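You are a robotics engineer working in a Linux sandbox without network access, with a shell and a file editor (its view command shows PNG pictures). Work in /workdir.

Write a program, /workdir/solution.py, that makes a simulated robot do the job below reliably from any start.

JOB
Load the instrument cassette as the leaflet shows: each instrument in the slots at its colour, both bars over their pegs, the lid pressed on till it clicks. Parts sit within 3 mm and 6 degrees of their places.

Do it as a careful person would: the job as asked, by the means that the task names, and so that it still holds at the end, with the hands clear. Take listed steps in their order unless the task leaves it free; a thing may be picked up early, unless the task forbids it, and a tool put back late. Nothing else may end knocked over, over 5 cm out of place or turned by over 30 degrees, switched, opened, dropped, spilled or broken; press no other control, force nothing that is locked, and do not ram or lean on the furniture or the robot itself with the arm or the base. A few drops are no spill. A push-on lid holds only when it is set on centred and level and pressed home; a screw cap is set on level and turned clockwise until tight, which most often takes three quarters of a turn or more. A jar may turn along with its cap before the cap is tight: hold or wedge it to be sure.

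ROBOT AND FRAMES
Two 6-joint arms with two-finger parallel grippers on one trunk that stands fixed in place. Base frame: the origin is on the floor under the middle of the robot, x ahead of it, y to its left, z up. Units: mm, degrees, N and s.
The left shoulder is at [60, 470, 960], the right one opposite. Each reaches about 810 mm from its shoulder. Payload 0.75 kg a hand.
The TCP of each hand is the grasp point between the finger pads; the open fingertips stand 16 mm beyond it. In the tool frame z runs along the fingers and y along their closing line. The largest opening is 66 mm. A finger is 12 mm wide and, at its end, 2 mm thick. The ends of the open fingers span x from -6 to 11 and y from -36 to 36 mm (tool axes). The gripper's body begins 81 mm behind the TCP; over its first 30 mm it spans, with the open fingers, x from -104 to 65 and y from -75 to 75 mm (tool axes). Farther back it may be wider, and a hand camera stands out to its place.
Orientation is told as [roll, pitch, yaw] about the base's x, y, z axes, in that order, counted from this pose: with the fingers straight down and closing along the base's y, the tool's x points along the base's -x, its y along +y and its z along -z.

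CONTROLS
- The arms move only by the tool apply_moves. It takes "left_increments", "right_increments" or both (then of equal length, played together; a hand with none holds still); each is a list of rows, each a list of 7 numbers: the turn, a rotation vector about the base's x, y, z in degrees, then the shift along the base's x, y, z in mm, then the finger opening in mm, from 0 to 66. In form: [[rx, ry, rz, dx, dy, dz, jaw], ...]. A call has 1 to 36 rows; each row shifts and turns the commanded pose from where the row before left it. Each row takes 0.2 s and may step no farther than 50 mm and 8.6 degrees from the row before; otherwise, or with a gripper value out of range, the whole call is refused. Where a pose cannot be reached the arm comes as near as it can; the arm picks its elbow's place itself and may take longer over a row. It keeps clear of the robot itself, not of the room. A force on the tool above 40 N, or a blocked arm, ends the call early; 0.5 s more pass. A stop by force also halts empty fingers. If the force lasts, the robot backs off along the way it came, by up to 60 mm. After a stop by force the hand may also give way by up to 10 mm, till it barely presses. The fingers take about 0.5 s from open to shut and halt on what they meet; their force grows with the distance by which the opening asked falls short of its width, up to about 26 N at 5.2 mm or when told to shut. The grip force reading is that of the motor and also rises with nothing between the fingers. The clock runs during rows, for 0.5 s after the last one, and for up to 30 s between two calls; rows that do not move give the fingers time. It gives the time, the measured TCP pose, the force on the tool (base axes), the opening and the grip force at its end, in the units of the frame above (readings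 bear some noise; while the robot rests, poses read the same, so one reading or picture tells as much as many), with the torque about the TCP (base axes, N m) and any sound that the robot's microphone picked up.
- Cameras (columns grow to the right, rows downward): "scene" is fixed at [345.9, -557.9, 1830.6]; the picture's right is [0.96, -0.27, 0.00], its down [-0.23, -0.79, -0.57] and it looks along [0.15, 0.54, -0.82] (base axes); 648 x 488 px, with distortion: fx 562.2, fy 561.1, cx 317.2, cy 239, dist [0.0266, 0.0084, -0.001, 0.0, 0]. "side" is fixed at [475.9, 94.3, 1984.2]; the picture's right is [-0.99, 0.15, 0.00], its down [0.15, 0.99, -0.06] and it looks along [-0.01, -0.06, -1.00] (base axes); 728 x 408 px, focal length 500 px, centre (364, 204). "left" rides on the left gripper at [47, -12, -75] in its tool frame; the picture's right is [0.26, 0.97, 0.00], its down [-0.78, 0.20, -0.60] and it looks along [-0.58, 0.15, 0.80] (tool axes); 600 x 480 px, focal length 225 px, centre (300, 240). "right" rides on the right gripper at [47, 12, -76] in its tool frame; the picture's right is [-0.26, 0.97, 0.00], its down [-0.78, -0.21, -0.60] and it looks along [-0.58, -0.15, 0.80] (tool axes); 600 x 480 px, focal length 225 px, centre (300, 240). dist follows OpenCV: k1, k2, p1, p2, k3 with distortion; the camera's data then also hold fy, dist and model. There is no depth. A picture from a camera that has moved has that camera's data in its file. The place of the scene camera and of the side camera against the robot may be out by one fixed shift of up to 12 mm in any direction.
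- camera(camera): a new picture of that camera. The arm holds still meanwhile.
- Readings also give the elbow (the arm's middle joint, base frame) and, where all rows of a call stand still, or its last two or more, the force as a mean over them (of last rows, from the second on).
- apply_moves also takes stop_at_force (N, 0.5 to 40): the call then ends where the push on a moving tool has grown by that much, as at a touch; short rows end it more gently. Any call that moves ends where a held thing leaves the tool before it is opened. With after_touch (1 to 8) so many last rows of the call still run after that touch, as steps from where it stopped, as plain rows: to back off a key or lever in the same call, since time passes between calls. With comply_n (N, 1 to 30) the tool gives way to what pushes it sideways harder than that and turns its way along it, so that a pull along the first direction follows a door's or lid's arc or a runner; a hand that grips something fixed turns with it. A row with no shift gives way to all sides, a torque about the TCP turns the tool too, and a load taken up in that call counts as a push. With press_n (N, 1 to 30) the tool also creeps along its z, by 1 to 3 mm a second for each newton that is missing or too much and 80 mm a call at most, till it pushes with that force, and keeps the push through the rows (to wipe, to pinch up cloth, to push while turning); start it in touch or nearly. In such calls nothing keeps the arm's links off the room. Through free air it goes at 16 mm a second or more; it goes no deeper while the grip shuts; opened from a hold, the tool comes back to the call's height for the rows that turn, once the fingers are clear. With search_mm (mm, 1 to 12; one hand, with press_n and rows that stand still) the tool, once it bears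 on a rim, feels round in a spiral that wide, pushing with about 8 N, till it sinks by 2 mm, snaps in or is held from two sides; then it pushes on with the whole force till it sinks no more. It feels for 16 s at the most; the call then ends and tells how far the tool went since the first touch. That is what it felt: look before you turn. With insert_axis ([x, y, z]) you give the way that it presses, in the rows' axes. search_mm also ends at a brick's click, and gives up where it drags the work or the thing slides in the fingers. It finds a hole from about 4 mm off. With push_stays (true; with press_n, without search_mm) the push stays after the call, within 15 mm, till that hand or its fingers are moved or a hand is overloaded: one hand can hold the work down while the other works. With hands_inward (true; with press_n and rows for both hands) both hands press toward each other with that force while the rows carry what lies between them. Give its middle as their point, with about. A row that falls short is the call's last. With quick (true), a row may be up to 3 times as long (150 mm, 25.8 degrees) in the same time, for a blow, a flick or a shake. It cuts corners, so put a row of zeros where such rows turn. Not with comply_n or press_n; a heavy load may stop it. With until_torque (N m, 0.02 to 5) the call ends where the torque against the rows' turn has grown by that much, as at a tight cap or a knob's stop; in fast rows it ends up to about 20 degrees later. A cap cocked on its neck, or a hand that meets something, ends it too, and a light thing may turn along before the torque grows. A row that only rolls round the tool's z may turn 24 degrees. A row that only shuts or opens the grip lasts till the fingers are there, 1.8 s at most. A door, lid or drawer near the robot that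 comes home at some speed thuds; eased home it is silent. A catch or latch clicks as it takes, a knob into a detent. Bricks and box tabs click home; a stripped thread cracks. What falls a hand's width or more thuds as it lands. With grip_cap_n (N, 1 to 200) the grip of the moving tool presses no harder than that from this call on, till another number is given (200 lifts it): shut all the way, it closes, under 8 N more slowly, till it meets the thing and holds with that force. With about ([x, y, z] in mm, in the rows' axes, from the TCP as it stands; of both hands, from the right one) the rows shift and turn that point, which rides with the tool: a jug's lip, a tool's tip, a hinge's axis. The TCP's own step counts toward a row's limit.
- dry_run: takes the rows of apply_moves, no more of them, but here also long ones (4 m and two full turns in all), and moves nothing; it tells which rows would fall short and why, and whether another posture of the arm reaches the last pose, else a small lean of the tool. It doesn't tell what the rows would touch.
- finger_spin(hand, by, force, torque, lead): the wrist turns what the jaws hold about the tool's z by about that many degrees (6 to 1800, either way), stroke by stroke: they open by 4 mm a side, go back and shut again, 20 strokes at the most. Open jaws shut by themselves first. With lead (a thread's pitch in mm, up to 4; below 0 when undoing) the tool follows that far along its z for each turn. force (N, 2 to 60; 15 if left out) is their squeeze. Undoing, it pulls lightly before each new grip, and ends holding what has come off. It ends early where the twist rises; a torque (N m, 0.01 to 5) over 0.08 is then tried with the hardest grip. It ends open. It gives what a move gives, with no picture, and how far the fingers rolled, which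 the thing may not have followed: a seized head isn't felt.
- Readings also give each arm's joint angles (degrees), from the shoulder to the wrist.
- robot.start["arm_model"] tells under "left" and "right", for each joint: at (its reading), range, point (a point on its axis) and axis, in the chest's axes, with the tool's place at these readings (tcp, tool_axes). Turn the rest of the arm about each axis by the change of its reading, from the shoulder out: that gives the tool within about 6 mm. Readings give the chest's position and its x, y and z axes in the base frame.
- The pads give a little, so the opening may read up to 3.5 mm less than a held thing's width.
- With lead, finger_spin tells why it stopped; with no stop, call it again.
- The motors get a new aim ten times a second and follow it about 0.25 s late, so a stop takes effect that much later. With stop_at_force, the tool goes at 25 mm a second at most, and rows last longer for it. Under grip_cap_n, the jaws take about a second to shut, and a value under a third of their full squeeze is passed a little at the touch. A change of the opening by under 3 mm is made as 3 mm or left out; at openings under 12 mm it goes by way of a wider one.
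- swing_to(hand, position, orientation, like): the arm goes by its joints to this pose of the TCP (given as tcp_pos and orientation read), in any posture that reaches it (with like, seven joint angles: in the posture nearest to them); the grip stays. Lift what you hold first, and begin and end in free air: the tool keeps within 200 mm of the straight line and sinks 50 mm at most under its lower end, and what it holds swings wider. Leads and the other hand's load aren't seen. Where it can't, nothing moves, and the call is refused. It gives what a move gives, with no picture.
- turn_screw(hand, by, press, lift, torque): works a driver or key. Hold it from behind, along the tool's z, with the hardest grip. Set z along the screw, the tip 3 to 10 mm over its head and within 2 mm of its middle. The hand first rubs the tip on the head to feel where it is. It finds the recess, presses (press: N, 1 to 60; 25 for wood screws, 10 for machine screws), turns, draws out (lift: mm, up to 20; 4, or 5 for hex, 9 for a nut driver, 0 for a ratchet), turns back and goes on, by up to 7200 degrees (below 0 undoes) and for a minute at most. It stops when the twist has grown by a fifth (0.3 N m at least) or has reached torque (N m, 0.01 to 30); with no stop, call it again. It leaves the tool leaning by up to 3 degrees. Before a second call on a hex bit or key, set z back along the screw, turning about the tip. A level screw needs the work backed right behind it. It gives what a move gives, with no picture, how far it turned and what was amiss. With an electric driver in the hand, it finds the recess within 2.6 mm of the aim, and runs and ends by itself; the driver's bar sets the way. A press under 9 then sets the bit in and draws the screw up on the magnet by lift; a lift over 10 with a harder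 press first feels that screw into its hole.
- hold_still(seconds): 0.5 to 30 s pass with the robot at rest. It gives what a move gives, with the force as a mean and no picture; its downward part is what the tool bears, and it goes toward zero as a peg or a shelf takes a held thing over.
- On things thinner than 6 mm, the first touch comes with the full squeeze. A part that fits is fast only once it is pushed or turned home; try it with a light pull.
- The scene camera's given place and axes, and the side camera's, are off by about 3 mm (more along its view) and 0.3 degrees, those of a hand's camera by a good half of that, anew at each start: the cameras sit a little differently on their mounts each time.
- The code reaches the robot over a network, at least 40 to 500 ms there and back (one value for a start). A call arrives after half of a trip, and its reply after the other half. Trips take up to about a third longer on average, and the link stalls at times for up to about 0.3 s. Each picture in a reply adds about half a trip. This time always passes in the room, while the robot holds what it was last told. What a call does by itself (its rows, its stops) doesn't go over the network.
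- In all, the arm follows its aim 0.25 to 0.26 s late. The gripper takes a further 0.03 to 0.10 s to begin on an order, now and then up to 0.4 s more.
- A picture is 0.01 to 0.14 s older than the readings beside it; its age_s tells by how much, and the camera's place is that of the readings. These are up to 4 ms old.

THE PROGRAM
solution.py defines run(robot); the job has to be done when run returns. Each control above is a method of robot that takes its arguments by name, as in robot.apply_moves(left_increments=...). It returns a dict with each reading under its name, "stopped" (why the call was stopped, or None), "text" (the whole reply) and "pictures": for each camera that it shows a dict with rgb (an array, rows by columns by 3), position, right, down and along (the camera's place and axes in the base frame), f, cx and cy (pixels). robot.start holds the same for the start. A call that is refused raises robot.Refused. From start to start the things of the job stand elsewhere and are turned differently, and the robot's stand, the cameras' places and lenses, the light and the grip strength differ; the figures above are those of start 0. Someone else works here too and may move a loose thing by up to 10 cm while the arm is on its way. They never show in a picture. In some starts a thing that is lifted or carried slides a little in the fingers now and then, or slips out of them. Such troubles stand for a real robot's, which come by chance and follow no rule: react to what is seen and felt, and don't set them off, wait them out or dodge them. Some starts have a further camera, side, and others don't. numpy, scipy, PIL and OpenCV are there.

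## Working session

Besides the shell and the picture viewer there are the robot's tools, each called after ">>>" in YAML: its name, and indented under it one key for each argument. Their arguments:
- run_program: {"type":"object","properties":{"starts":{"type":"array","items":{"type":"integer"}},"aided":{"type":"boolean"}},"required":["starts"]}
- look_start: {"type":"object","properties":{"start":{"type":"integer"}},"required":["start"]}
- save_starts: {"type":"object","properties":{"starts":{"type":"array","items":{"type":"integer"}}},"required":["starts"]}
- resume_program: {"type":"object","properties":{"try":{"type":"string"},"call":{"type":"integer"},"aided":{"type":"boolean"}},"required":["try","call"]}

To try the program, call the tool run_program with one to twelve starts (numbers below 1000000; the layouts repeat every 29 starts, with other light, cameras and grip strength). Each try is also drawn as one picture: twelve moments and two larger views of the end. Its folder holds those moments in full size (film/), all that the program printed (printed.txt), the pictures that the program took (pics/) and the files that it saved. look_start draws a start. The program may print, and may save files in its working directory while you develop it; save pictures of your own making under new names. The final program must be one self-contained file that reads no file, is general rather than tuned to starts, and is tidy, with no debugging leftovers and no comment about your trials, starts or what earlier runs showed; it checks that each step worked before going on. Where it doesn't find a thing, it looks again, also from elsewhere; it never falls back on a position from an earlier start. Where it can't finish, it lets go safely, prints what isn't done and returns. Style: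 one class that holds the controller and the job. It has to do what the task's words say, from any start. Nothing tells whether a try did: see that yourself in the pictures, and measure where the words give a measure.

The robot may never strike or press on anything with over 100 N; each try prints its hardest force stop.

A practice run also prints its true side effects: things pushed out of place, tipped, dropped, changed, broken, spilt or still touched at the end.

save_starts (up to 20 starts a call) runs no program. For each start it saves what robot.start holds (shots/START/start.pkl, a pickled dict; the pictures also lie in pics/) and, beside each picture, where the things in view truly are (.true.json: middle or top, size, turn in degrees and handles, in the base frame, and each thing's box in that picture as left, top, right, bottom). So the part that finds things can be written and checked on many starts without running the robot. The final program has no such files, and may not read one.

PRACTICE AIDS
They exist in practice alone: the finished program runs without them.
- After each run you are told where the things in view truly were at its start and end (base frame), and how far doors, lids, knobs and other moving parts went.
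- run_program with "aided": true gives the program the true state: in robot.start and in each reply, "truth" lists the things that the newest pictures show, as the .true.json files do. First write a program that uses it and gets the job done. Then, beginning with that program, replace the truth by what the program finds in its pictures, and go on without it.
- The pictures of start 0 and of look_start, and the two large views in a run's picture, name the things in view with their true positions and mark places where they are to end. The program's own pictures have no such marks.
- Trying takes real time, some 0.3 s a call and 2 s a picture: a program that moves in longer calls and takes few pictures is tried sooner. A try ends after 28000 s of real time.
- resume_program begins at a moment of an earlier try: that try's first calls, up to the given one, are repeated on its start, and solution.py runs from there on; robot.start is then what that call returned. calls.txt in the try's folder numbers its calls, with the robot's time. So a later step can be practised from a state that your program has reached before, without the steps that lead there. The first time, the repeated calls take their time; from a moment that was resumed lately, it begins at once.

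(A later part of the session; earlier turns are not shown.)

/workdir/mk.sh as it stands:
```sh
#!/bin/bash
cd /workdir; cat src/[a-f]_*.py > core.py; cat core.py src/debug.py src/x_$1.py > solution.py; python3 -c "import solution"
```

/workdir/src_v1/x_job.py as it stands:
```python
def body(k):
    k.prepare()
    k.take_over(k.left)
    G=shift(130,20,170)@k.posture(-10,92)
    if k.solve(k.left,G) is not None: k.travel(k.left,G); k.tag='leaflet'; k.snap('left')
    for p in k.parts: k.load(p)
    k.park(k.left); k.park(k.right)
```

```bash
cd /workdir && cat src/c_vision.py
```

```text
    # ---------------------------------------------------------------- pictures

    def new_view(self, name, picture):
        """An undistorted, white-balanced picture with its camera's pose and the part of it left free."""
        focal = np.array([picture["f"], picture.get("fy", picture["f"])], float)
        centre = np.array([picture["cx"], picture["cy"]]) - 0.5
        rgb = np.asarray(picture["rgb"], np.float32)
        if np.any(picture.get("dist")):
            matrix = np.array([[focal[0], 0, centre[0]], [0, focal[1], centre[1]], [0, 0, 1]])
            rgb = cv2.undistort(rgb, matrix, np.array(picture["dist"], float))
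        high, low = rgb.max(2), rgb.min(2)
        pale = (low > 0.75 * high) & (high > np.percentile(high, 60)) & (high < 250)
        if pale.sum() > 500:
            white = np.median(rgb[pale], axis=0)
            rgb = rgb * (white.mean() / white)
        view = SimpleNamespace(name=name, rgb=rgb, focal=focal, centre=centre, tints={},
                               free=np.ones(rgb.shape[:2], np.float32))
        if name in self.arms:
            arm = self.arms[name]
            view.pose = arm.mount
            for piece in (BLADE, KNUCKLE):
                for side in (1, -1):
                    corners = project(view, (piece + (0, arm.width / 2, 0)) * (1, side, 1))
                    cv2.fillConvexPoly(view.free, cv2.convexHull(np.round(corners).astype(np.int32)), 0)
            view.free = cv2.erode(view.free, np.ones((5, 5), np.uint8))
            view.pose = self.tool(arm) @ arm.mount
        else:
            view.pose = self.left.base @ frame([picture[k] for k in ("right", "down", "along")],
                                               picture["position"])
        return view

    def snap(self, name):
        return self.new_view(name, self.robot.camera(camera=name)["pictures"][name])

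    @staticmethod
    def tint(view, colour):
        """How strongly each pixel shows the colour, and whether it is of that colour at all."""
        if colour not in view.tints:
            r, g, b = cv2.split(cv2.GaussianBlur(view.rgb, (0, 0), 0.6))
            angle = np.radians(HUES[colour])
            u, v = r - (g + b) / 2, (g - b) * 0.866
            along, beside = u * np.cos(angle) + v * np.sin(angle), v * np.cos(angle) - u * np.sin(angle)
            spread = 0.21 if colour in ("red", "orange", "yellow") else 0.4
            strength = (along * np.clip(2.5 - 1.5 * np.abs(beside) / (spread * np.abs(along) + 2), 0, 1)).clip(0)
            strength = (strength / (np.maximum(np.maximum(r, g), b) + 60)).astype(np.float32)
            view.tints[colour] = strength, (strength > (0.17 if colour == "teal" else 0.19)) * view.free
        return view.tints[colour]

    @staticmethod
    def find_holes(view, plane, extent):
        """Centres (x, y in the plane) of the dark holes seen on a plane, within the extent."""
        steps = np.arange(-extent, extent, 0.5)
        pixels = project(view, carry(plane, np.stack(np.meshgrid(steps, steps, [0.0]), -1)[:, :, 0]))
        grey = np.log(sample(view.rgb.mean(2), pixels) + 10)
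        core = cv2.GaussianBlur(grey, (0, 0), 2.2)
        response = cv2.GaussianBlur(grey, (0, 0), 3.6) - core
        peaks = (response == cv2.dilate(response, np.ones((9, 9), np.uint8))) & (response > 0.012)
        free = cv2.erode(sample(view.free, pixels), np.ones((15, 15), np.uint8), borderValue=0)
        rows, columns = np.nonzero(peaks & (free > 0.99))
        if not len(rows):
            return np.zeros((0, 2))
        circle = 9 * np.exp(2j * np.pi * np.arange(16) / 16)
        ring = sample(core, np.stack([columns[:, None] + circle.real, rows[:, None] + circle.imag], -1))
        ring -= core[rows, columns, None]
        whole = ring.min(1) > 0.6 * ring.mean(1)
        fine = []
        for dr, dc in ((0, 1), (1, 0)):
            before, at, after = (response[rows + k * dr, columns + k * dc] for k in (-1, 0, 1))
            fine.append((after - before) / (2 * (2 * at - before - after) + 1e-9))
        return (np.column_stack([columns + fine[0], rows + fine[1]]) / 2 - extent)[whole]

    @staticmethod
    def number_holes(points):
        """Which points form a square lattice of about unit pitch, and the map onto its cells."""
        distances, neighbours = cKDTree(points).query(points, 5)
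        links = (points[neighbours[:, 1:]] - points[:, None]) @ (1, 1j)
        regular = np.abs(distances[:, 1:] - 1) < 0.2
        seeds = sorted(np.nonzero(regular.sum(1) >= 3)[0], key=lambda i: length(points[i]) - 2 * regular[i].sum())
        best = np.zeros(len(points), bool), None
        for seed in seeds[:48:8]:
            angle = np.degrees(np.angle(np.sum(links[seed][regular[seed]] ** 4)) / 4)
            mapping = (turn(z=-angle) @ shift(*-points[seed]))[np.ix_([0, 1, 3], [0, 1, 3])]
            for radius in (1.6, 2.5, 4, 6, 9, 13, 26, 26):
                cells = cv2.perspectiveTransform(points[None], mapping)[0]
                used = np.linalg.norm(cells - np.round(cells), axis=1) < (0.25 if radius < 10 else 0.12)
                used &= np.linalg.norm(cells, axis=1) < radius
                spread = np.ptp(np.round(cells[used]), axis=0).min() if used.any() else 0
                if used.sum() >= 16 and spread >= 3:
                    found = cv2.findHomography(points[used], np.round(cells[used]))[0]
                    mapping = mapping if found is None else found
                elif used.sum() >= 4 and spread >= 1:
                    known = np.column_stack([points[used], np.ones(used.sum())])
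                    mapping[:2] = np.linalg.lstsq(known, np.round(cells[used]), rcond=None)[0].T
            if used.sum() > best[0].sum():
                best = used, mapping
        return best

    def fit_holes(self, view, guess, doubt, pattern, marks, walled=False):
        """Pose of a perforated plate near the guess (doubt: by how many mm that is likely off).

        The lattice repeats, so each step of it is scored by the holes that are and aren't seen and by
        the marks (colour: points on the plate). Returns score, pose and the holes seen, or None.
        """
        extent = 125
        points = self.find_holes(view, guess, extent)
        used, mapping = self.number_holes(points / HOLE_PITCH) if len(points) >= 25 else (np.zeros(1), None)
        if used.sum() < 25:
            return None
        cells = np.round(cv2.perspectiveTransform(points[None, used] / HOLE_PITCH, mapping)[0])
        pixels = project(view, carry(guess, np.pad(points[used], ((0, 0), (0, 1)))))

        def adjusted(pose, holes, seen, **options):
            fit = least_squares(lambda step: (project(view, carry(nudged(pose, step), holes)) - seen).ravel(),
                                np.zeros(6), **options)
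            return nudged(pose, fit.x), np.linalg.norm(fit.fun.reshape(-1, 2), axis=1)

        holes = np.pad((cells - mapping[:2, 2] / mapping[2, 2]) * HOLE_PITCH, ((0, 0), (0, 1)))
        lattice = adjusted(guess @ turn(z=-heading(mapping[:, 0])), holes, pixels, method="lm")[0]
        steps = np.mgrid[-12:13, -12:13, 0:1].reshape(3, -1).T[:, None] * HOLE_PITCH
        steps = steps + wrapped(holes[0] - pattern[0], HOLE_PITCH)
        eye = (inverse(lattice) @ view.pose)[:3, 3] - steps

        def showing(spots):
            at = project(view, carry(lattice, spots + steps))
            visible = (sample(view.free, at) > 0.5) & np.all(np.abs(spots + steps) < extent - 4, -1)
            if walled:
                rim = spots + (eye - spots) * (RIM[2] - spots[:, 2:]) / (eye - spots)[..., 2:]
                visible &= np.all(np.abs(rim[..., :2]) < RIM[:2] - 6.5, -1)
            return at, visible

        distances, match = cKDTree(holes).query(pattern + steps, distance_upper_bound=1)
        visible, marked, matched = showing(pattern)[1], 0, 0
        for colour, spots in marks.items():
            at, shown = showing(spots)
            marked, matched = marked + shown.sum(1), matched + np.sum(shown * sample(self.tint(view, colour)[1], at), 1)
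        away = project(view, carry(lattice, steps[:, 0])) - project(view, guess[:3, 3])
        away = np.linalg.norm(away / view.focal, axis=1) * length((view.pose - guess)[:3, 3])
        scores = (np.sum(visible * (1.5 * (distances < 1) - 0.5), 1) + 2.5 * matched - marked
                  - np.minimum(2 * (away / doubt) ** 2, 14 + away / 10))
        second, best = np.argsort(scores)[-2:]
        seen = distances[best] < 1
        self.last_holes = round(scores[best] - scores[second]), int(seen.sum()), int(visible[best].sum()), int(matched[best]), int(marked[best])
        needed = max(25, 0 if walled else 0.6 * visible[best].sum())
        if scores[best] < scores[second] + 4 or seen.sum() < needed or matched[best] < 0.4 * marked[best] - 2:
            return None
        pose, errors = adjusted(lattice @ shift(*steps[best, 0]), pattern[seen], pixels[match[best, seen]],
                                loss="cauchy", f_scale=0.2)
        good = errors < 0.7
        return (scores[best], pose, pattern[seen][good]) if good.sum() >= max(25, 0.7 * seen.sum()) else None

    # ---------------------------------------------------------------- calibration

    def calibrate(self, arm):
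        """Fit joint offsets, camera mount and the arm's place to its sightings of the floor."""
        sightings = arm.sightings[:7] + arm.sightings[7:][-14:]
        start = arm.base

        def model(x):
            return (turn(z=x[3]) @ shift(*x[:3]) @ start, np.concatenate([[0], x[4:9]]),
                    nudged(arm.given_mount, x[9:]))

        def misfit(x):
            base, offsets, mount = model(x)
            errors = [gap(base @ self.chain(arm, s.q + offsets)[0] @ mount @ s.seen, s.place)
                      * s.weights * (3 if s is sightings[-1] else 1) for s in sightings]
            return np.concatenate(errors + [x / ([30] * 3 + [3] + [1, 1, 2.5, 2.5, 2.5] + [1.7] * 3 + [0.17] * 3)])

        first = np.concatenate([np.zeros(4), arm.offsets[1:], gap(arm.mount, arm.given_mount)])
        arm.base, arm.offsets, arm.mount = model(least_squares(misfit, first, method="lm", xtol=1e-4, ftol=1e-4).x)

    def sight_floor(self, arm, view):
        """If the view shows the cassette's floor, note whether it has moved, and calibrate on it."""
        loaded = [part.colour for part in self.parts if part.done]
        marks = {colour: np.array([(x, y, SLOT_Z) for x in (-46, -20, -7, 7, 20, 46)] if colour in loaded else
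                                  [(x, y + side, 0) for x in (-9, 0, 9) for side in (-5.5, 5.5)])
                 for colour, y in self.slots.items()}
        novice = len(arm.sightings) < 4
        found = self.fit_holes(view, self.cassette, 15 if novice else 3, FLOOR_HOLES, marks, walled=True)
        if found is None:
            return False
        _, pose, holes = found
        middle = shift(*holes.mean(0))
        error = gap(pose @ middle, self.cassette @ middle)
        self.last_floor = error
        if not novice and max(abs(error[2]), 2 * length(error[3:5])) > 3:
            self.move_cassette(pose)
            return True
        if not novice and max(length(error[:2]), 2.5 * abs(error[5])) > 1.1:
            self.move_cassette(nudged(self.cassette @ middle, error * (1, 1, 0, 0, 0, 1)) @ inverse(middle))
        narrowest = np.sqrt(np.linalg.eigvalsh(np.cov(holes[:, :2].T))[0])
        tilt = 0.04 + 0.08 * length((view.pose - pose @ middle)[:3, 3]) / narrowest / np.sqrt(len(holes))
        arm.sightings.append(SimpleNamespace(
            q=arm.q, seen=inverse(view.pose) @ pose @ middle, place=self.cassette @ middle,
            weights=1 / np.array([0.25, 0.25, 0.3, tilt, tilt, 0.06])))
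        self.calibrate(arm)
        view.pose = self.tool(arm) @ arm.mount
        return True

    def move_cassette(self, pose):
        """Note that the cassette, with all that lies in it, has come to this pose."""
        for part in self.parts:
            if part.pose is not None and self.over_cassette(part.pose):
                part.pose = pose @ inverse(self.cassette) @ part.pose
        self.cassette = pose

    def over_cassette(self, pose):
        return bool(np.all(np.abs(carry(inverse(self.cassette), pose[:3, 3])[:2]) < RIM[:2]))

    def find_tags(self, view):
        """The cassette's pose from its row of colour tags, or None."""
        level = view.pose[2, 3] - 500
        blobs = []
        for colour in INSTRUMENTS:
            mask = self.tint(view, colour)[1].astype(np.uint8)
            count, labels, boxes, _ = cv2.connectedComponentsWithStats(mask)
            for i in np.nonzero(boxes[1:, 4] > 25)[0] + 1:
                points = on_level(view, np.argwhere(labels == i)[:, ::-1], level)[:, :2]
                sides = np.sqrt(12 * np.linalg.eigvalsh(np.cov(points.T)).clip(0))
                if sides[1] < 2.2 * sides[0]:
                    blobs.append((points.mean(0), np.sqrt(sides.prod()), colour))
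        rows = []
        for first, size, colour in blobs:
            for last, _, other in blobs:
                step = (last - first) / 5
                if other == colour or not 0.6 < size / max(length(step), 1e-6) < 1.15:
                    continue
                row = [min(blobs, key=lambda b: length(b[0] - first - k * step)) for k in range(6)]
                worst = max(length(b[0] - first - k * step) for k, b in enumerate(row))
                scale = SLOT_PITCH / length(step)
                middle = np.append((first + last) / 2, level)
                middle = view.pose[:3, 3] + (middle - view.pose[:3, 3]) * scale
                in_reach = length(carry(inverse(self.left.base), middle) - self.left.points[1]) < 850
                if len({b[2] for b in row}) == 6 and worst * scale < 5 and in_reach and step[1] > 0:
                    rows.append((worst * scale, shift(*middle) @ turn(z=heading(step) - 90), [b[2] for b in row]))
        return min(rows, key=lambda row: row[0])[1:] if rows else None
```

```bash
cd /workdir && cat src/d_parts.py src/e_plan.py
```

```text
    # ---------------------------------------------------------------- finding the parts

    @staticmethod
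    def new_part(name, kind, colour):
        half = HALF[kind]
        if kind == "instrument":
            ring = np.exp(2j * np.pi * np.arange(20) / 20)
            hull = np.array([(x, radius * c.real, radius * c.imag) for c in ring
                             for x, radius in [(-54.3, 2.6), (-45, 5.5), (45, 5.5), (54.3, 2.6)]])
        else:
            hull = np.vstack([block(-half + cut, half - cut) for cut in 1 - np.eye(3)])
        return SimpleNamespace(name=name, kind=kind, colour=colour, half=half, hull=hull, home=None,
                               pose=None, done=False)

    def search(self, view, part, near, radius):
        """Rough poses of the best matches for the part's coloured body within the radius, the best first."""
        mask = self.tint(view, part.colour)[1].copy()
        for other in self.parts:
            if other is not part and other.colour == part.colour and other.pose is not None:
                axis = project(view, carry(other.pose, np.outer(np.linspace(-0.9, 0.9, 20), other.half * (1, 0, 0))))
                if sample(mask, axis[None]).sum() > 0.8 * sample(view.free, axis[None]).sum() + 0.1:
                    outline = project(view, carry(other.pose, block(-other.half - 2, other.half + 2)))
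                    cv2.fillConvexPoly(mask, cv2.convexHull(np.round(outline).astype(np.int32)), 0)
        long, wide = part.half[:2]
        steps = np.arange(-radius - long, radius + long + 1, 2.0)
        grid = np.stack(np.meshgrid(steps, steps, [0.0]), -1)[:, :, 0] + near[:3, 3]
        pixels = project(view, grid)
        coloured, free = sample(mask, pixels), sample(view.free, pixels)
        if coloured.sum() < 0.4 * long * wide:
            return
        window = tuple(slice(max(k.min() - int(long), 0), k.max() + int(long)) for k in np.nonzero(coloured))
        grid, coloured, free = grid[window], coloured[window], free[window]
        span = np.arange(-int(long / 2) - 6, int(long / 2) + 7) * 2.0
        angles, scores = heading(near[:, 0]) + np.arange(-90, 90, 3), []
        for angle in angles:
            spot = (span[None] + 1j * span[:, None]) * np.exp(-1j * np.radians(angle))
            outside = np.maximum(np.abs(spot.real) - long, np.abs(spot.imag) - wide)
            core, flank = (outside < -1).astype(np.float32), (np.abs(outside - 8) < 3).astype(np.float32)
            scores.append(cv2.filter2D(2 * coloured - free, -1, core / core.sum(), borderType=cv2.BORDER_CONSTANT)
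                          - cv2.filter2D(coloured, -1, flank / flank.sum(), borderType=cv2.BORDER_CONSTANT))
        distance = np.linalg.norm(grid - near[:3, 3], axis=-1)
        score = np.max(scores, 0) - np.where(distance > radius, 9, 0.1 * distance / radius)
        for _ in range(3):
            at = np.unravel_index(score.argmax(), score.shape)
            if score[at] < 0.4:
                return
            if distance[at] < radius - 3:
                yield shift(*grid[at]) @ turn(z=angles[np.argmax([layer[at] for layer in scores])])
            score[np.linalg.norm(grid - grid[at], axis=-1) < long] = 0

    def trace(self, view, part, pose, reach):
        """Points of the part's outline at this pose, and the colour edges found within reach (mm) of them."""
        corners = project(view, carry(pose, part.hull))
        ring = cv2.convexHull(corners.astype(np.float32), returnPoints=False)[:, 0]
        sides = corners[np.roll(ring, -1)] - corners[ring]
        ends = np.cumsum(np.linalg.norm(sides, axis=1))
        marks = np.linspace(0, ends[-1], 300, endpoint=False)
        side = np.searchsorted(ends, marks, "right")
        back = ((ends[side] - marks) / np.linalg.norm(sides[side], axis=1))[:, None]
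        points = part.hull[ring[side]] * back + part.hull[np.roll(ring, -1)[side]] * (1 - back)
        pixels, normals = project(view, carry(pose, points)), unit(sides[side][:, ::-1] * (1, -1))
        limit = np.maximum(reach * view.focal[0] / carry(inverse(view.pose) @ pose, points)[:, 2:].clip(30), 3.5)
        offsets = np.arange(-limit.max() - 2, limit.max() + 2.1, 0.5)
        probes = pixels[:, None] + normals[:, None] * offsets[:, None]
        profile, free = sample(self.tint(view, part.colour)[0], probes), sample(view.free, probes) > 0.99
        fall = (profile[:, :-4] - profile[:, 4:]) * free[:, :-4] * free[:, 4:]
        before, peak, after, offsets = fall[:, :-2], fall[:, 1:-1], fall[:, 2:], offsets[3:-3]
        merit = peak * (peak >= before) * (peak > after) * (before > 0) * (after > 0) * (np.abs(offsets) < limit)
        at = np.argmax(merit * (1 - 0.3 * (offsets / limit) ** 2), 1)
        fine = 0.25 * (after - before) / np.maximum(2 * peak - before - after, 1e-6)
        edge, found = offsets[at] + fine[np.arange(len(at)), at], merit.max(1) > 0.045
        visible = sample(view.free, pixels[None])[0] > 0.99
        return points[found], (pixels + normals * edge[:, None])[found], normals[found], visible.sum()

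    @staticmethod
    def sharpened(view, edges, normals):
        """The edge points moved along their normals to where the colours of both sides mix evenly."""
        offsets = np.arange(-2.5, 2.6, 0.25)[:, None]
        for _ in range(2):
            colours = sample(view.rgb, edges[:, None] + normals[:, None] * offsets)
            colours -= 0.6 * colours.mean(2, keepdims=True)
            colours -= colours[:, -3:].mean(1, keepdims=True)
            inner = colours[:, :3].mean(1, keepdims=True)
            share = np.sum(colours * inner, 2) / (np.sum(inner ** 2, 2) + 1e-6)
            edges = edges + normals * (0.625 * np.sum(share.clip(0.3, 0.7) - 0.5, 1, keepdims=True)).clip(-1.5, 1.5)
        return edges

    def fit_outline(self, view, part, guess, held=False):
        """How well the part's outline fits near the guess, and its pose; or None.

        An outline tells little about the roll, and little about height and pitch unless both ends
        are in sight: what it doesn't tell is kept from the guess unless that is clearly wrong.
        """
        def posed(x):
            return guess @ nudged(np.eye(4), x[:6])

        def misfit(x):
            errors = np.sum((project(view, carry(posed(x), points)) - edges) * normals, 1) + x[6]
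            return np.sign(errors) * softness * np.sqrt(np.log1p((errors / softness) ** 2))

        doubts = np.array((2.5, 1, 1.5, 1.5, 2, 1, 1) if held else (8, 8, 8, 2, 2.5, 8, 1), float)
        x, height = np.zeros(7), doubts[2]
        for reach, softness in [(7, 3.0), (4, 1.5), (2, 0.7), (1.6, 0.7), (1.2, 0.5)]:
            points, edges, normals, visible = self.trace(view, part, posed(x), reach)
            if len(points) < 40:
                return None
            if reach <= 2:
                edges, doubts[6] = self.sharpened(view, edges, normals), 0.4
            whole = np.ptp(points[:, 0]) > 1.95 * part.half[0]
            doubts[2] = height if whole else 0.05
            x = least_squares(lambda x: np.concatenate([misfit(x) / 1.3, x / doubts]), x, method="lm",
                              xtol=1e-4, ftol=1e-4).x
            if reach == 2:
                self.free_fit = x.copy()
                if held:
                    kept = 0 if whole and part.kind == "bar" else 2
                else:
                    kept = 2.5 if whole else 90
                doubts[3:5] = np.where(np.abs(x[3:5]) < (5, kept), 0.02, doubts[3:5])
        support = np.sum(np.abs(misfit(x)) < 0.6)
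        self.last_fit = (len(points), int(support), int(visible), round(float(x[6]), 2), int(whole)), edges
        return (support + 50 * whole, posed(x)) if support > max(40, 0.45 * visible) else None

    def fit_lid(self, view, guess, doubt):
        """How well the lid's perforation fits near the guess, either way round, and its pose; or None."""
        marks = {"teal": np.array([(x, y, 2 * HALF["lid"][2]) for x in (-4, 4) for y in (-20, -10, 0, 10, 20)])}
        fits = (self.fit_holes(view, guess @ turn(z=angle) @ PLATE, doubt, LID_HOLES, marks) for angle in (0, 180))
        return best_of((fit[0], fit[1] @ inverse(PLATE)) for fit in fits if fit)

    def spot(self, view, part, near, radius, rises=(0,)):
        """Take the part's pose from the view if it lies within the radius, about so much higher."""
        def first_fit(rise):
            fits = (self.fit_lid(view, guess, 6) if part.kind == "lid" else self.fit_outline(view, part, guess)
                    for guess in self.search(view, part, shift(z=rise) @ near, radius))
            return next(filter(None, fits), None)

        fit = best_of(map(first_fit, rises))
        if fit:
            part.pose = fit[1]
        return bool(fit)

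    def spot_in_hand(self, arm, view):
        """Take the pose of the load between the fingers from the view."""
        part, tool = arm.load, self.tool(arm)
        if part.kind == "lid":
            fit = self.fit_lid(view, tool @ arm.held, 3)
        else:
            fit = self.fit_outline(view, part, tool @ arm.held, held=True)
        if fit:
            arm.held = inverse(tool) @ fit[1]
        return bool(fit)

    # ---------------------------------------------------------------- looking around

    @staticmethod
    def posture(head, lean, roll=0.0):
        """Fingers leaning toward the heading with the camera on top, rolled about that heading."""
        return turn(z=head) @ turn(x=roll) @ turn(y=-lean) @ turn(z=180) @ FINGERS_DOWN

    def vantage(self, arm, point, distance, head, lean=28.0, row=215.0):
        """A reachable pose that shows the point in that row of the picture, as steeply as may be."""
        picture = self.robot.start["pictures"][arm.name]
        sight = unit([0.0, (row - picture["cy"]) / picture["f"], 1.0]) * distance
        outward = unit((point - carry(arm.base, arm.points[1]))[:2])
        for extra, turned in product(range(0, 60, 4), (0, 25, -25)):
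            goal = turn(outward[1] * extra, -outward[0] * extra) @ self.posture(head + turned, lean)
            goal[:3, 3] = point - carry(goal @ arm.mount, sight)
            if self.solve(arm, goal, spare=8) is not None:
                return goal
        return None

    def look(self, arm):
        """A picture from the hand, used first to keep the calibration and the cassette's pose up to date."""
        view, lid = self.snap(arm.name), self.parts[-1]
        lying = lid.pose is not None and self.other(arm).load is not lid
        covered = arm.load is lid or (lying and self.over_cassette(lid.pose))
        view.shows_floor = not covered and self.sight_floor(arm, view)
        return view

    def look_from_above(self, arm, point, distance, row):
        """Go over the point and look at it; None if the arm can't."""
        goal = self.vantage(arm, point, distance, arm.head, row=row)
        if goal is None:
            return None
        self.take_over(arm)
        self.travel(arm, goal, None if arm.load else 66)
        return self.look(arm)

    def park(self, arm):
        """Take the arm out of the way, ahead of its shoulder."""
        shoulder = arm.points[1]
        goal = arm.base @ shift(shoulder[0] + 290, 0.9 * shoulder[1], shoulder[2] + 170)
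        self.travel(arm, goal @ self.posture(-np.sign(shoulder[1]) * 90, 15))
        arm.parked = True

    def find_cassette(self):
        """Scan the table for the row of tags and make the cassette's frame the common one."""
        arm = self.left
        for x, y in [(470, 70), (400, 70), (560, 70), (470, 250), (470, -110)]:
            goal = self.vantage(arm, carry(arm.base, (x, y, arm.points[1][2] - 50)), 330, arm.head, row=130)
            if goal is None:
                continue
            self.travel(arm, goal)
            found = self.find_tags(self.snap(arm.name))
            if found is not None:
                for each in self.arms.values():
                    each.base = inverse(found[0]) @ each.base
                self.slots = {colour: (k - 2.5) * SLOT_PITCH for k, colour in enumerate(found[1])}
                return
        raise RuntimeError("the cassette wasn't found")

    def study_floor(self, arm):
        """Look at the cassette's floor from several sides to calibrate the arm."""
        for turned, lean, distance in [(0, 28, 270), (45, 28, 200), (20, 45, 170), (-20, 20, 170), (0, 25, 140)]:
            goal = self.vantage(arm, np.zeros(3), distance, arm.head + turned, lean)
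            if goal is not None:
                self.travel(arm, goal)
                self.look(arm)
        if len(arm.sightings) < 2:
            raise RuntimeError("the %s hand couldn't see the cassette's floor" % arm.name)

    def find_cassette_again(self, arm):
        """Look at the cassette's floor from above, and from farther off if it isn't there."""
        for distance, x, y in [(220, 0, 0), (300, -40, 0), (260, 0, 80), (260, 0, -80), (260, 80, 0), (260, -80, 0)]:
            view = self.look_from_above(arm, carry(self.cassette, (x, y, 0)), distance, row=130)
            if view is not None and view.shows_floor:
                return
        raise RuntimeError("the cassette's floor can't be seen")

    def survey(self, wanted):
        """Look round the board, nearest places first and then from closer by, until all wanted parts are seen."""
        places, rises = [carry(self.cassette, (x, y, 10)) for x, y in LOOKOUTS], (0,)
        if wanted[0].pose is not None:
            last, rises = np.append(wanted[0].pose[:2, 3], places[0][2]), (0, 26)
            places = [last] + sorted(places, key=lambda place: length(place - last))
        for (distance, row), place in product([(280, 165), (200, 120)], places):
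            arm = self.left if carry(inverse(self.cassette), place)[1] > -140 else self.right
            view = self.look_from_above(arm, place, distance, row)
            if view is not None:
                wanted = [part for part in wanted
                          if not self.spot(view, part, shift(*place) @ self.bearing(part), 240, rises)]
            if not wanted:
                return
        raise RuntimeError("not found: " + ", ".join(part.name for part in wanted))

    def bearing(self, part):
        """The way that the part pointed when last seen, or else the way that it is to point."""
        return turn(z=heading((self.cassette @ part.home if part.pose is None else part.pose)[:, 0]))

    def other(self, arm):
        return self.right if arm is self.left else self.left

    def take_over(self, arm):
        """Leave the board to this arm."""
        if not self.other(arm).parked:
            self.park(self.other(arm))

    # ---------------------------------------------------------------- keeping clear

    @staticmethod
    def finger_points(jaw):
        finger = filled(BLADE, (3, 4, 24)) + (0, jaw / 2, 0)
        return np.vstack([finger, finger * (1, -1, 1)])

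    def obstacles(self, skipped):
        """Boxes (pose, half sizes) that stand on the board, but for what is gripped of the skipped part."""
        boxes = [(shift(), RIM * (1, 1, 0))]
        for side in (1, -1):
            boxes += [(shift(x=side * (RIM[0] - 1.5)), (1.5, RIM[1], RIM[2])),
                      (shift(y=side * (RIM[1] - 1.5)), (RIM[0], 1.5, RIM[2])),
                      (shift(x=side * COMB_X), (4, PEG_Y + 4, COMB_TOP)),
                      (shift(side * COMB_X, PEG_Y), (2.5, 2.5, PEG_TOP + 2)),
                      (shift(side * COMB_X, -PEG_Y), (2.5, 2.5, PEG_TOP + 2))]
        boxes = [(self.cassette @ pose, half) for pose, half in boxes]
        for part in self.parts:
            if part.pose is not None and part is not skipped:
                boxes.append((part.pose, part.half))
                if part.kind == "lid":
                    boxes.append((part.pose @ PLATE, RIM * (1, 1, 0)))
        return boxes

    def clearance(self, tool, jaw, part, pose):
        """How far the hand is above everything, when at the part that lies at this pose."""
        fingers, body = carry(tool, self.finger_points(jaw)), carry(tool, self.body)
        ground = min(BOARD, carry(pose, part.hull)[:, 2].min())
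        points = np.vstack([fingers, body - (0, 0, 5)])
        margins = np.repeat([1.5, 7.0], [len(fingers), len(body)])[:, None]
        least = points[:, 2].min() - ground
        boxes = self.obstacles(part) + [(pose @ PLATE, RIM * (1, 1, 0))] * (part.kind == "lid")
        for i, (box, half) in enumerate(boxes + self.stands):
            local = carry(inverse(box), points)
            over = np.all(np.abs(local[:, :2]) < margins + half[:2], 1)
            over[:len(fingers)] &= i < len(boxes)
            if over.any():
                least = min(least, local[over, 2].min() - half[2])
        return least

    def raised(self, arm, tool, margin=14.0):
        """The pose lifted until hand and load are above everything."""
        points = [self.finger_points(arm.jaw), self.body]
        if arm.load is not None:
            points.append(carry(arm.held, arm.load.hull))
            if arm.load.kind == "lid":
                points.append(carry(arm.held @ PLATE, block(-RIM * (1, 1, 0) - (0, 0, TAB_DEPTH), RIM * (1, 1, 0))))
        top = max(box[2, 3] + half[2] for box, half in self.obstacles(arm.load))
        return self.lifted(arm, tool, max(0.0, top + margin - carry(tool, np.vstack(points))[:, 2].min()))

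    def lifted(self, arm, tool, rise):
        """The pose so much higher, and drawn in toward the shoulder if the arm's reach needs it."""
        tool = shift(z=rise) @ tool
        inward = unit(carry(arm.base, arm.points[1])[:2] - tool[:2, 3])
        for step in range(0, 150, 2):
            if self.solve(arm, shift(*inward * step) @ tool, spare=1) is not None:
                return shift(*inward * step) @ tool
        return tool

    def travel(self, arm, goal, jaw=None):
        """Rise clear of everything, set the fingers and go to the goal; by the joints if the way is long."""
        arm.parked = False
        clear = self.raised(arm, self.tool(arm))
        if arm.aim is not None and clear[2, 3] > self.tool(arm)[2, 3] + 2:
            self.move(arm, clear)
        arm.jaw = float(jaw or arm.jaw)
        goal = self.raised(arm, goal)
        q = self.solve(arm, goal)
        if q is None:
            raise RuntimeError("a pose is out of the %s arm's reach" % arm.name)
        if arm.aim is None:
            self.swing(arm, q)
            return
        if np.abs(q - arm.q).max() > (150 if arm.load else 70):
            self.move(arm, self.raised(arm, self.tool(arm), 70), stride=36)
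            high = self.solve(arm, self.raised(arm, goal, 70), q)
            self.swing(arm, q if high is None else high)
        self.move(arm, goal, stride=36)
```

```bash
cd /workdir && cat src/f_job.py
```

```text
    # ---------------------------------------------------------------- choosing a grip

    @staticmethod
    def squared(part, held, across):
        """The part's pose in the hand once the fingers have closed on it along its axis across."""
        if part.kind == "instrument":
            square = np.cross(held[:3, 0], unit(held[:3, 0] * (1, 0, 1)))
        else:
            square = np.cross(held[:3, across], (0, np.sign(held[1, across]), 0))
        square *= np.degrees(np.arcsin(length(square))) / max(length(square), 1e-9)
        held = shift(*PAD) @ turn(*square) @ shift(*-PAD) @ held
        held[1, 3] = 0.0
        return held

    def new_grip(self, part, side, offset, lean, roll, skew, depth):
        """The tool in the part's frame, and the part in the hand."""
        tool = turn(z=side) @ shift(offset) @ self.posture(skew, lean, roll) @ shift(*-PAD)
        tool = shift(z=-depth - carry(tool, BLADE[:2])[:, 2].min()) @ tool
        across = 0 if side % 180 else 1
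        return SimpleNamespace(tool=tool, held=self.squared(part, inverse(tool), across), across=across,
                               width=2 * part.half[across], jaw=None, extra=0.15 * (abs(roll) + abs(skew)))

    def reaches(self, arm, tool):
        """Joint readings for the pose if the arm can come down to it from above, or None."""
        q = self.solve(arm, shift(z=20) @ tool, spare=3)
        return None if q is None else self.solve(arm, tool, q, spare=3)

    def goals(self, arm, part):
        """Where to put the part, each with a cost: its place, or else a stop from which to take it anew."""
        home = self.cassette @ part.home
        if part.kind == "instrument":
            return [(abs(roll), home @ turn(x=roll)) for roll in (0, 10, -10, 20, -20)]
        goals = [(0, home), (0, home @ turn(z=180))]
        if part.kind == "bar":
            goals += [(25, self.cassette @ turn(z=corner) @ shift(60, 0, RIM[2] + part.half[2]) @ turn(z=angle))
                      for corner in (45, 135, 225, 315) for angle in (90, -90)]
        elif arm is self.right:
            outward = heading(home[:3, 3] - carry(arm.base, arm.points[1]))
            for short, angle in product((15, 35, 55, 70), outward + np.add.outer((0, 90, 180, 270), (15, -15)).ravel()):
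                goals.append((10 + short / 8 + abs(wrapped(angle - heading(part.pose[:, 0]))) / 15,
                              shift(*home[:3, 3] + carry(turn(z=outward), (-short, 0, 5))) @ turn(z=angle)))
        return [(cost, goal) for cost, goal in goals if cost == 0 or length((goal - part.pose)[:3, 3]) > 40]

    def plan(self, part):
        """The arm, grip and goal that cost least of those within reach and clear of everything."""
        options = []
        for arm in self.arms.values():
            outward = part.pose[:3, 3] - carry(arm.base, arm.points[1])
            if length(outward) > 850:
                continue
            for side, offset, lean, roll, skew, depth in product(
                    (0, 180, 90, 270) if part.kind == "lid" else (0, 180), GRIP_OFFSETS[part.kind],
                    (30, 22, 36, 41, 45, 12), (0, -6, 6, -13, 13, -20, 20), (0, -8, 8, -16, 16, -24, 24),
                    TIP_DEPTHS[part.kind]):
                facing = np.cos(np.radians(side + heading(part.pose[:, 0]) - heading(outward)))
                cost = (6 * (arm is self.right) + 6 * (side % 180 != 0) + 40 * (facing < -0.2)
                        + 0.25 * abs(offset - GRIP_OFFSETS[part.kind][0]) + 0.3 * abs(lean - 30)
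                        + (roll ** 2 + skew ** 2) / 25 + 0.2 * abs(roll) + 0.4 * abs(skew) - 4 * depth)
                options.append((cost, arm, (side, offset, lean, roll, skew, depth)))
        best = np.inf, None
        for cost, arm, option in sorted(options, key=lambda option: option[0]):
            if cost >= best[0]:
                break
            grip = self.new_grip(part, *option)
            tool = part.pose @ grip.tool
            first = self.reaches(arm, tool)
            if first is None:
                continue
            jaws = (min(grip.width + grip.extra + slack, 66.0) for slack in (12, 8, 5))
            grip.jaw = next((jaw for jaw in jaws if self.clearance(tool, jaw, part, part.pose) > 0.5), None)
            for more, goal in self.goals(arm, part) if grip.jaw else ():
                tool = shift(z=DROP[part.kind]) @ goal @ inverse(grip.held)
                last = self.reaches(arm, tool) if cost + more < best[0] else None
                if (last is not None and abs(last[5] - first[5]) < 150
                        and self.clearance(tool, grip.width + 4, part, goal) > 0.5):
                    best = cost + more, (arm, grip, inverse(self.cassette) @ goal)
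        if best[1] is None:
            raise RuntimeError("no way to reach the " + part.name)
        return best[1]

    # ---------------------------------------------------------------- handling

    def still_there(self, arm, part, within):
        """Look at the part again. False if it isn't where the grip was planned."""
        before = part.pose
        if not self.spot(self.look(arm), part, before, 30):
            self.survey([part])
            return False
        step = gap(part.pose, before)
        return length(step[:2]) < within and abs(step[2]) < 2 * within and length(step[3:]) < 6

    def pick(self, arm, part, grip):
        """Take the part and lift it. False if it turned out to lie elsewhere."""
        self.take_over(arm)
        self.travel(arm, part.pose @ grip.tool, min(grip.jaw + 8, 66))
        if not self.still_there(arm, part, 6):
            return False
        rise = part.half[2] + TIP_DEPTHS[part.kind][0] + 4
        self.move(arm, self.above(arm, part.pose @ grip.tool, rise))
        if not self.still_there(arm, part, 3):
            return False
        self.set_jaw(arm, grip.jaw, rest=1)
        points = PAD + np.outer((20, -20), inverse(grip.tool)[:3, 0])
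        self.settle(arm, self.above(arm, part.pose @ grip.tool, rise), points, 1.0, 3.0)
        if self.lower(arm, part.pose @ grip.tool, points) > 4:
            raise RuntimeError("the fingers didn't get down beside it")
        self.settle(arm, part.pose @ grip.tool, points, 1.5, 6.0, tries=2)
        self.set_jaw(arm, 0)
        if not -4.5 < arm.width - grip.width < 3 + grip.extra:
            raise RuntimeError("the fingers didn't close on it")
        arm.load, arm.held = part, self.squared(part, inverse(self.tool(arm)) @ part.pose, grip.across)
        self.move(arm, self.lifted(arm, self.tool(arm), 14), stride=8)
        return True

    def check_load(self, arm):
        """See how the load sits in the hand; tells whether the cassette was seen too."""
        view = self.look(arm)
        if arm.width < 5 or not self.spot_in_hand(arm, view):
            raise RuntimeError("it isn't in the hand as it should be")
        return view.shows_floor

    def insert(self, arm, goal):
        """Lower the load to the goal (in the cassette's frame); where it lands on something, try again."""
        part, kind = arm.load, arm.load.kind
        closing = kind == "lid" and length((goal - part.home)[:3, 3]) < 1

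        def target(rise=0.0, along=0.0):
            return self.cassette @ shift(z=rise) @ goal @ shift(along) @ inverse(arm.held)

        self.travel(arm, target())
        if not self.check_load(arm) and kind != "lid":
            self.find_cassette_again(arm)
            self.travel(arm, target())
        self.move(arm, self.raised(arm, target(), 8))
        for attempt, along in enumerate(NUDGES[kind]):
            if closing and attempt == 2:
                self.find_cassette_again(self.other(arm))
                self.take_over(arm)
                self.travel(arm, target())
            self.move(arm, self.above(arm, target(0, along), HOVER[kind] + 2))
            self.check_load(arm)
            ends = carry(arm.held, [(SPAN[kind], 0, 0), (-SPAN[kind], 0, 0)])
            self.settle(arm, self.above(arm, target(0, along), HOVER[kind]), ends, AIM[kind], 2.5, tries=12)
            if self.lower(arm, target(DROP[kind], along), ends) < 3.5:
                if kind == "instrument":
                    self.settle(arm, target(DROP[kind]), ends, 1.1, 5.0, tries=3)
                if not closing or self.press(arm):
                    return
        raise RuntimeError("it didn't go home")

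    def let_go(self, arm):
        """Open the fingers just enough, and rise."""
        if arm.load is not None:
            arm.load.pose, arm.load = self.tool(arm) @ arm.held, None
        self.set_jaw(arm, min(max(arm.width + 7, arm.jaw), 66))
        clear = self.above(arm, self.tool(arm), 15)
        self.move(arm, clear, self.raised(arm, clear), stride=14)

    def recover(self):
        """Free the hands after a mishap; what one still holds is first set back where it lay."""
        for arm in self.arms.values():
            if arm.aim is None or (arm.parked and arm.load is None):
                continue
            self.send(arm, [], rest=3)
            if arm.load is not None and arm.width > 5 and not self.clicked:
                goal = shift(z=1) @ arm.load.pose @ inverse(arm.held)
                self.take_over(arm)
                self.travel(arm, goal)
                self.move(arm, self.above(arm, goal, 15))
                self.lower(arm, goal, [PAD])
            self.let_go(arm)

    # ---------------------------------------------------------------- the job

    def misplacement(self, part):
        """Sideways distance, height and turn of the part from its place."""
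        pose = inverse(self.cassette) @ part.pose
        step = pose[:3, 3] - part.home[:3, 3]
        return length(step[:2]), step[2], abs(wrapped(heading(pose[:, 0]) - heading(part.home[:, 0]), 180))

    def judge(self, part):
        """Note whether the part lies in its place."""
        aside, height, turned = self.misplacement(part)
        if part.kind == "lid":
            part.done = self.clicked and aside < 6 and height < 3
        else:
            part.done = aside < 2.2 and -4 < height < 2.5 and turned < 3

    def inspect(self, arm, parts):
        """Look at the parts from above and judge them."""
        middle = np.mean([part.pose[:3, 3] for part in parts], 0)
        view = self.look_from_above(arm, middle, 190, row=125) or self.look(arm)
        for part in parts:
            part.done = False
            if not self.spot(view, part, part.pose, 30):
                self.survey([part])
            self.judge(part)

    def load(self, part):
        """Bring the part to its place, and again if a look shows that it didn't get there."""
        upset = False
        for _ in range(10):
            try:
                if upset:
                    self.recover()
                    self.survey([part])
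                    self.judge(part)
                    upset = False
                if part.done or self.clicked:
                    return
                arm, grip, goal = self.plan(part)
                if self.pick(arm, part, grip):
                    self.insert(arm, goal)
                    self.let_go(arm)
                    self.inspect(arm, [part])
            except (RuntimeError, self.robot.Refused) as trouble:
                print("%s: %s" % (part.name, trouble))
                upset = True
        self.recover()

    def prepare(self):
        """Find the cassette, calibrate both arms on it and find all parts."""
        self.park(self.right)
        self.find_cassette()
        for part in self.parts[:6]:
            part.home = shift(0, self.slots[part.colour], SLOT_Z)
        for part, side in zip(self.parts[6:8], (1, -1)):
            part.home = shift(side * COMB_X, 0, BAR_Z) @ turn(z=-90)
        self.parts[-1].home = shift(z=LID_Z) @ inverse(PLATE)
        for arm in (self.right, self.left):
            self.take_over(arm)
            self.study_floor(arm)
        self.survey(self.parts)
        for part in self.parts[:-1]:
            self.stands.append((part.pose, (part.half[0] - 12, 16, 3 if part.kind == "instrument" else -2)))

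    def load_layer(self, parts):
        """Load the parts, and see that they all lie right before anything goes on top of them."""
        for _ in range(3):
            for part in parts:
                if not part.done:
                    self.load(part)
            self.inspect(self.left, parts)
            if all(part.done for part in parts):
                return
        raise RuntimeError("some parts couldn't be put in their places")

    def withdraw(self):
        """Let go of everything and take both arms out of the way."""
        for _ in range(3):
            try:
                self.recover()
                self.take_over(self.left)
                self.take_over(self.right)
                return
            except (RuntimeError, self.robot.Refused) as trouble:
                print(trouble)

    def run(self):
        try:
            self.prepare()
            self.load_layer(self.parts[:6])
            self.load_layer(self.parts[6:8])
            self.load(self.parts[8])
        except (RuntimeError, self.robot.Refused) as trouble:
            print(trouble)
        self.withdraw()
        undone = [part.name for part in self.parts if not part.done]
        print("Not in place: " + ", ".join(undone) if undone else "The cassette is loaded and closed.")
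```

```bash
cd /workdir && ./mk.sh job && cat src/debug.py src/x_job.py && ls runs
```

```text
import pickle, traceback, time
np.set_printoptions(linewidth=200, precision=2, suppress=True)
def p6(T): return np.round(np.append(T[:3,3], [np.degrees(np.arcsin(T[2,1])), np.degrees(np.arcsin(T[2,0])), heading(T[:,0])]), 1)
class Dbg(CassetteLoader):
    def __init__(s, robot):
        s.V = []; s.M = []; s.calls = 0; s.tag = ''; s.truth = None; s.f = open('log.txt', 'w'); s.last_holes = s.last_floor = s.last_fit = None
        super().__init__(robot)
    def log(s, *a): print('%3d' % s.calls, *a, file=s.f, flush=True)
    def say(s, *a): s.log(*a); print(*a)
    def accept(s, reply):
        super().accept(reply); s.calls += 1
        extra = [l for l in reply.get('text', '').split('\n') if l and not l.startswith(('left', 'right', 'chest', 'time'))]
        if reply['stopped'] or any('heard' in l and 'snap' not in l for l in extra): s.say('   !!', s.calls, reply['stopped'], '|', extra)
        elif extra: s.log('   text', extra)
    def snap(s, name):
        r = s.robot.camera(camera=name); s.calls += 1; v = s.new_view(name, r['pictures'][name]); s.truth = r.get('truth')
        a = s.arms.get(name)
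        s.V.append(dict(name=name, tag=s.tag, pic=r['pictures'][name], truth=s.truth, call=s.calls, pose=v.pose, q=a and a.q, width=a and a.width, mount=a and a.mount, tools={k: s.tool(b) for k, b in s.arms.items()},
                        cassette=s.cassette, held=a and a.held, load=a and a.load and a.load.name, parts={p.name: p.pose for p in s.parts}, fits=[]))
        v.index = len(s.V) - 1
        return v
    def sight_floor(s, arm, view):
        s.last_holes = s.last_floor = None; c = s.cassette; e = super().sight_floor(arm, view)
        s.log('    floor v%d' % view.index, arm.name[0], s.last_holes, s.last_floor, 'mount', gap(arm.mount, arm.given_mount)[:3])
        s.V[view.index]['pose'] = view.pose; s.V[view.index]['cassette'] = s.cassette
        if c is not s.cassette: (s.say if length((c - s.cassette)[:3, 3]) > 4 else s.log)('  CASSETTE MOVED', p6(s.cassette))
        return e
    def follow(s, arm, path):
        a = (s.calls, arm.name, arm.q, arm.side, arm.aim, arm.bias, path[-1], len(path)); super().follow(arm, path)
        s.M.append(a + (arm.q, arm.side, arm.aim))
    def spot(s, view, part, near, radius, rises=(0,)):
        s.last_fit = s.last_holes = None; ok = super().spot(view, part, near, radius, rises)
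        s.log('   spot v%d' % view.index, part.name, ok and p6(inverse(s.cassette) @ part.pose), s.last_fit and (s.last_fit[0], s.free_fit[3:5]) or s.last_holes)
        s.V[view.index]['fits'].append((part.name, part.pose if ok else None))
        return ok
    def spot_in_hand(s, arm, view):
        s.last_fit = s.last_holes = None; h = arm.held; ok = super().spot_in_hand(arm, view)
        s.log('   hand v%d' % view.index, ok, 'change', gap(inverse(h) @ arm.held, np.eye(4)), 'at', p6(inverse(s.cassette) @ s.tool(arm) @ arm.held), 'w', arm.width, s.last_fit and (s.last_fit[0], s.free_fit[:5]) or s.last_holes)
        s.V[view.index]['fits'].append((arm.load.name, s.tool(arm) @ arm.held if ok else None))
        return ok
    def plan(s, part):
        t = time.time(); arm, grip, goal = r = super().plan(part); z = grip.tool[:3, 2]
        s.log('PLAN', part.name, arm.name, 'z', z, 'y', grip.tool[:3, 1], 'off', round(carry(grip.tool, PAD)[0], 1), 'jaw', round(grip.jaw, 1), 'goal', p6(goal), round(time.time() - t, 1)); s.tag = part.name
        return r
    def settle(s, arm, goal, points, across, height, tries=6):
        e = lambda: (carry(s.tool(arm), points) - carry(goal, points)).ravel()
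        e0 = e(); c = s.calls; ok = super().settle(arm, goal, points, across, height, tries)
        s.log('   settle', ok, s.calls - c, e0.round(1), '->', e().round(1), 'F', s.reply.get(arm.name + '_wrist_force'))
        return ok
    def lower(s, arm, goal, points):
        c = s.calls; r = super().lower(arm, goal, points)
        s.log('   lower', round(r, 1), s.calls - c, (carry(s.tool(arm), points) - carry(goal, points)).ravel().round(1), 'F', s.reply.get(arm.name + '_wrist_force'))
        return r
    def send(s, arm, aims, rest=2, **o):
        super().send(arm, aims, rest, **o)
        if s.pressing: s.log('    push', s.reply.get(arm.name + '_wrist_force'), s.reply.get(arm.name + '_moment'), p6(inverse(s.cassette) @ s.tool(arm) @ arm.held), s.reply.get('heard'))
    pressing = False
    def press(s, arm):
        s.pressing = True
        try: return super().press(arm)
        finally: s.pressing = False
    def checkpoint(s):
        pickle.dump({k: v for k, v in vars(s).items() if k not in ('robot', 'f', 'V', 'M', 'reply', 'truth', 'last_fit')}, open('ck_%d.pkl' % s.calls, 'wb'))
    def set_jaw(s, arm, opening, rest=4, **o):
        super().set_jaw(arm, opening, rest, **o)
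        if rest > 2: s.log('   jaw', round(opening, 1), arm.width, s.reply.get(arm.name + '_grip_force'))
    def load(s, part):
        c = s.calls; n = len(s.V); s.checkpoint()
        try: super().load(part)
        finally: (s.log if part.done and len(s.V) - n < 6 else s.say)(('ok' if part.done else 'FAILED'), part.name[:3], '%.1f %.1f' % s.misplacement(part)[:2], 'c%d' % c, 'p%d' % (len(s.V) - n))
    def dump(s):
        pickle.dump(dict(V=s.V, M=s.M, slots=s.slots, start={k: v for k, v in s.robot.start.items()}, arms={k: vars(a) for k, a in s.arms.items()}), open('log.pkl', 'wb'))
class Resumed:
    def __init__(s, robot, start): s._r = robot; s.start = start
    def __getattr__(s, n): return getattr(s._r, n)
RESUME = None
def run(robot):
    if RESUME:
        folder = '/workdir/runs/' + RESUME[0]
        k = Dbg(Resumed(robot, pickle.load(open(folder + '/log.pkl', 'rb'))['start']))
        vars(k).update(pickle.load(open(folder + '/ck_%d.pkl' % RESUME[1], 'rb')))
    else: k = Dbg(robot)
    try: body(k)
    finally: k.dump()
def body(k):
    if RESUME: k.prepare = lambda: None
    k.run()
002_start1
004_start2
005_start2
006_start0
006_start11
006_start2
007_start2
007_start5
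007_start7
008_start2
008_start5
009_start2
010_start2
011_start17
011_start2
011_start24
012_start2
013_start2
014_start2
015_start2
016_start2
017_start2
018_start0
018_start2
018_start5
019_start5
020_start13
020_start16
020_start17
020_start23
020_start24
020_start8
021_start41
021_start42
021_start46
021_start52
021_start53
021_start66
022_start66
```

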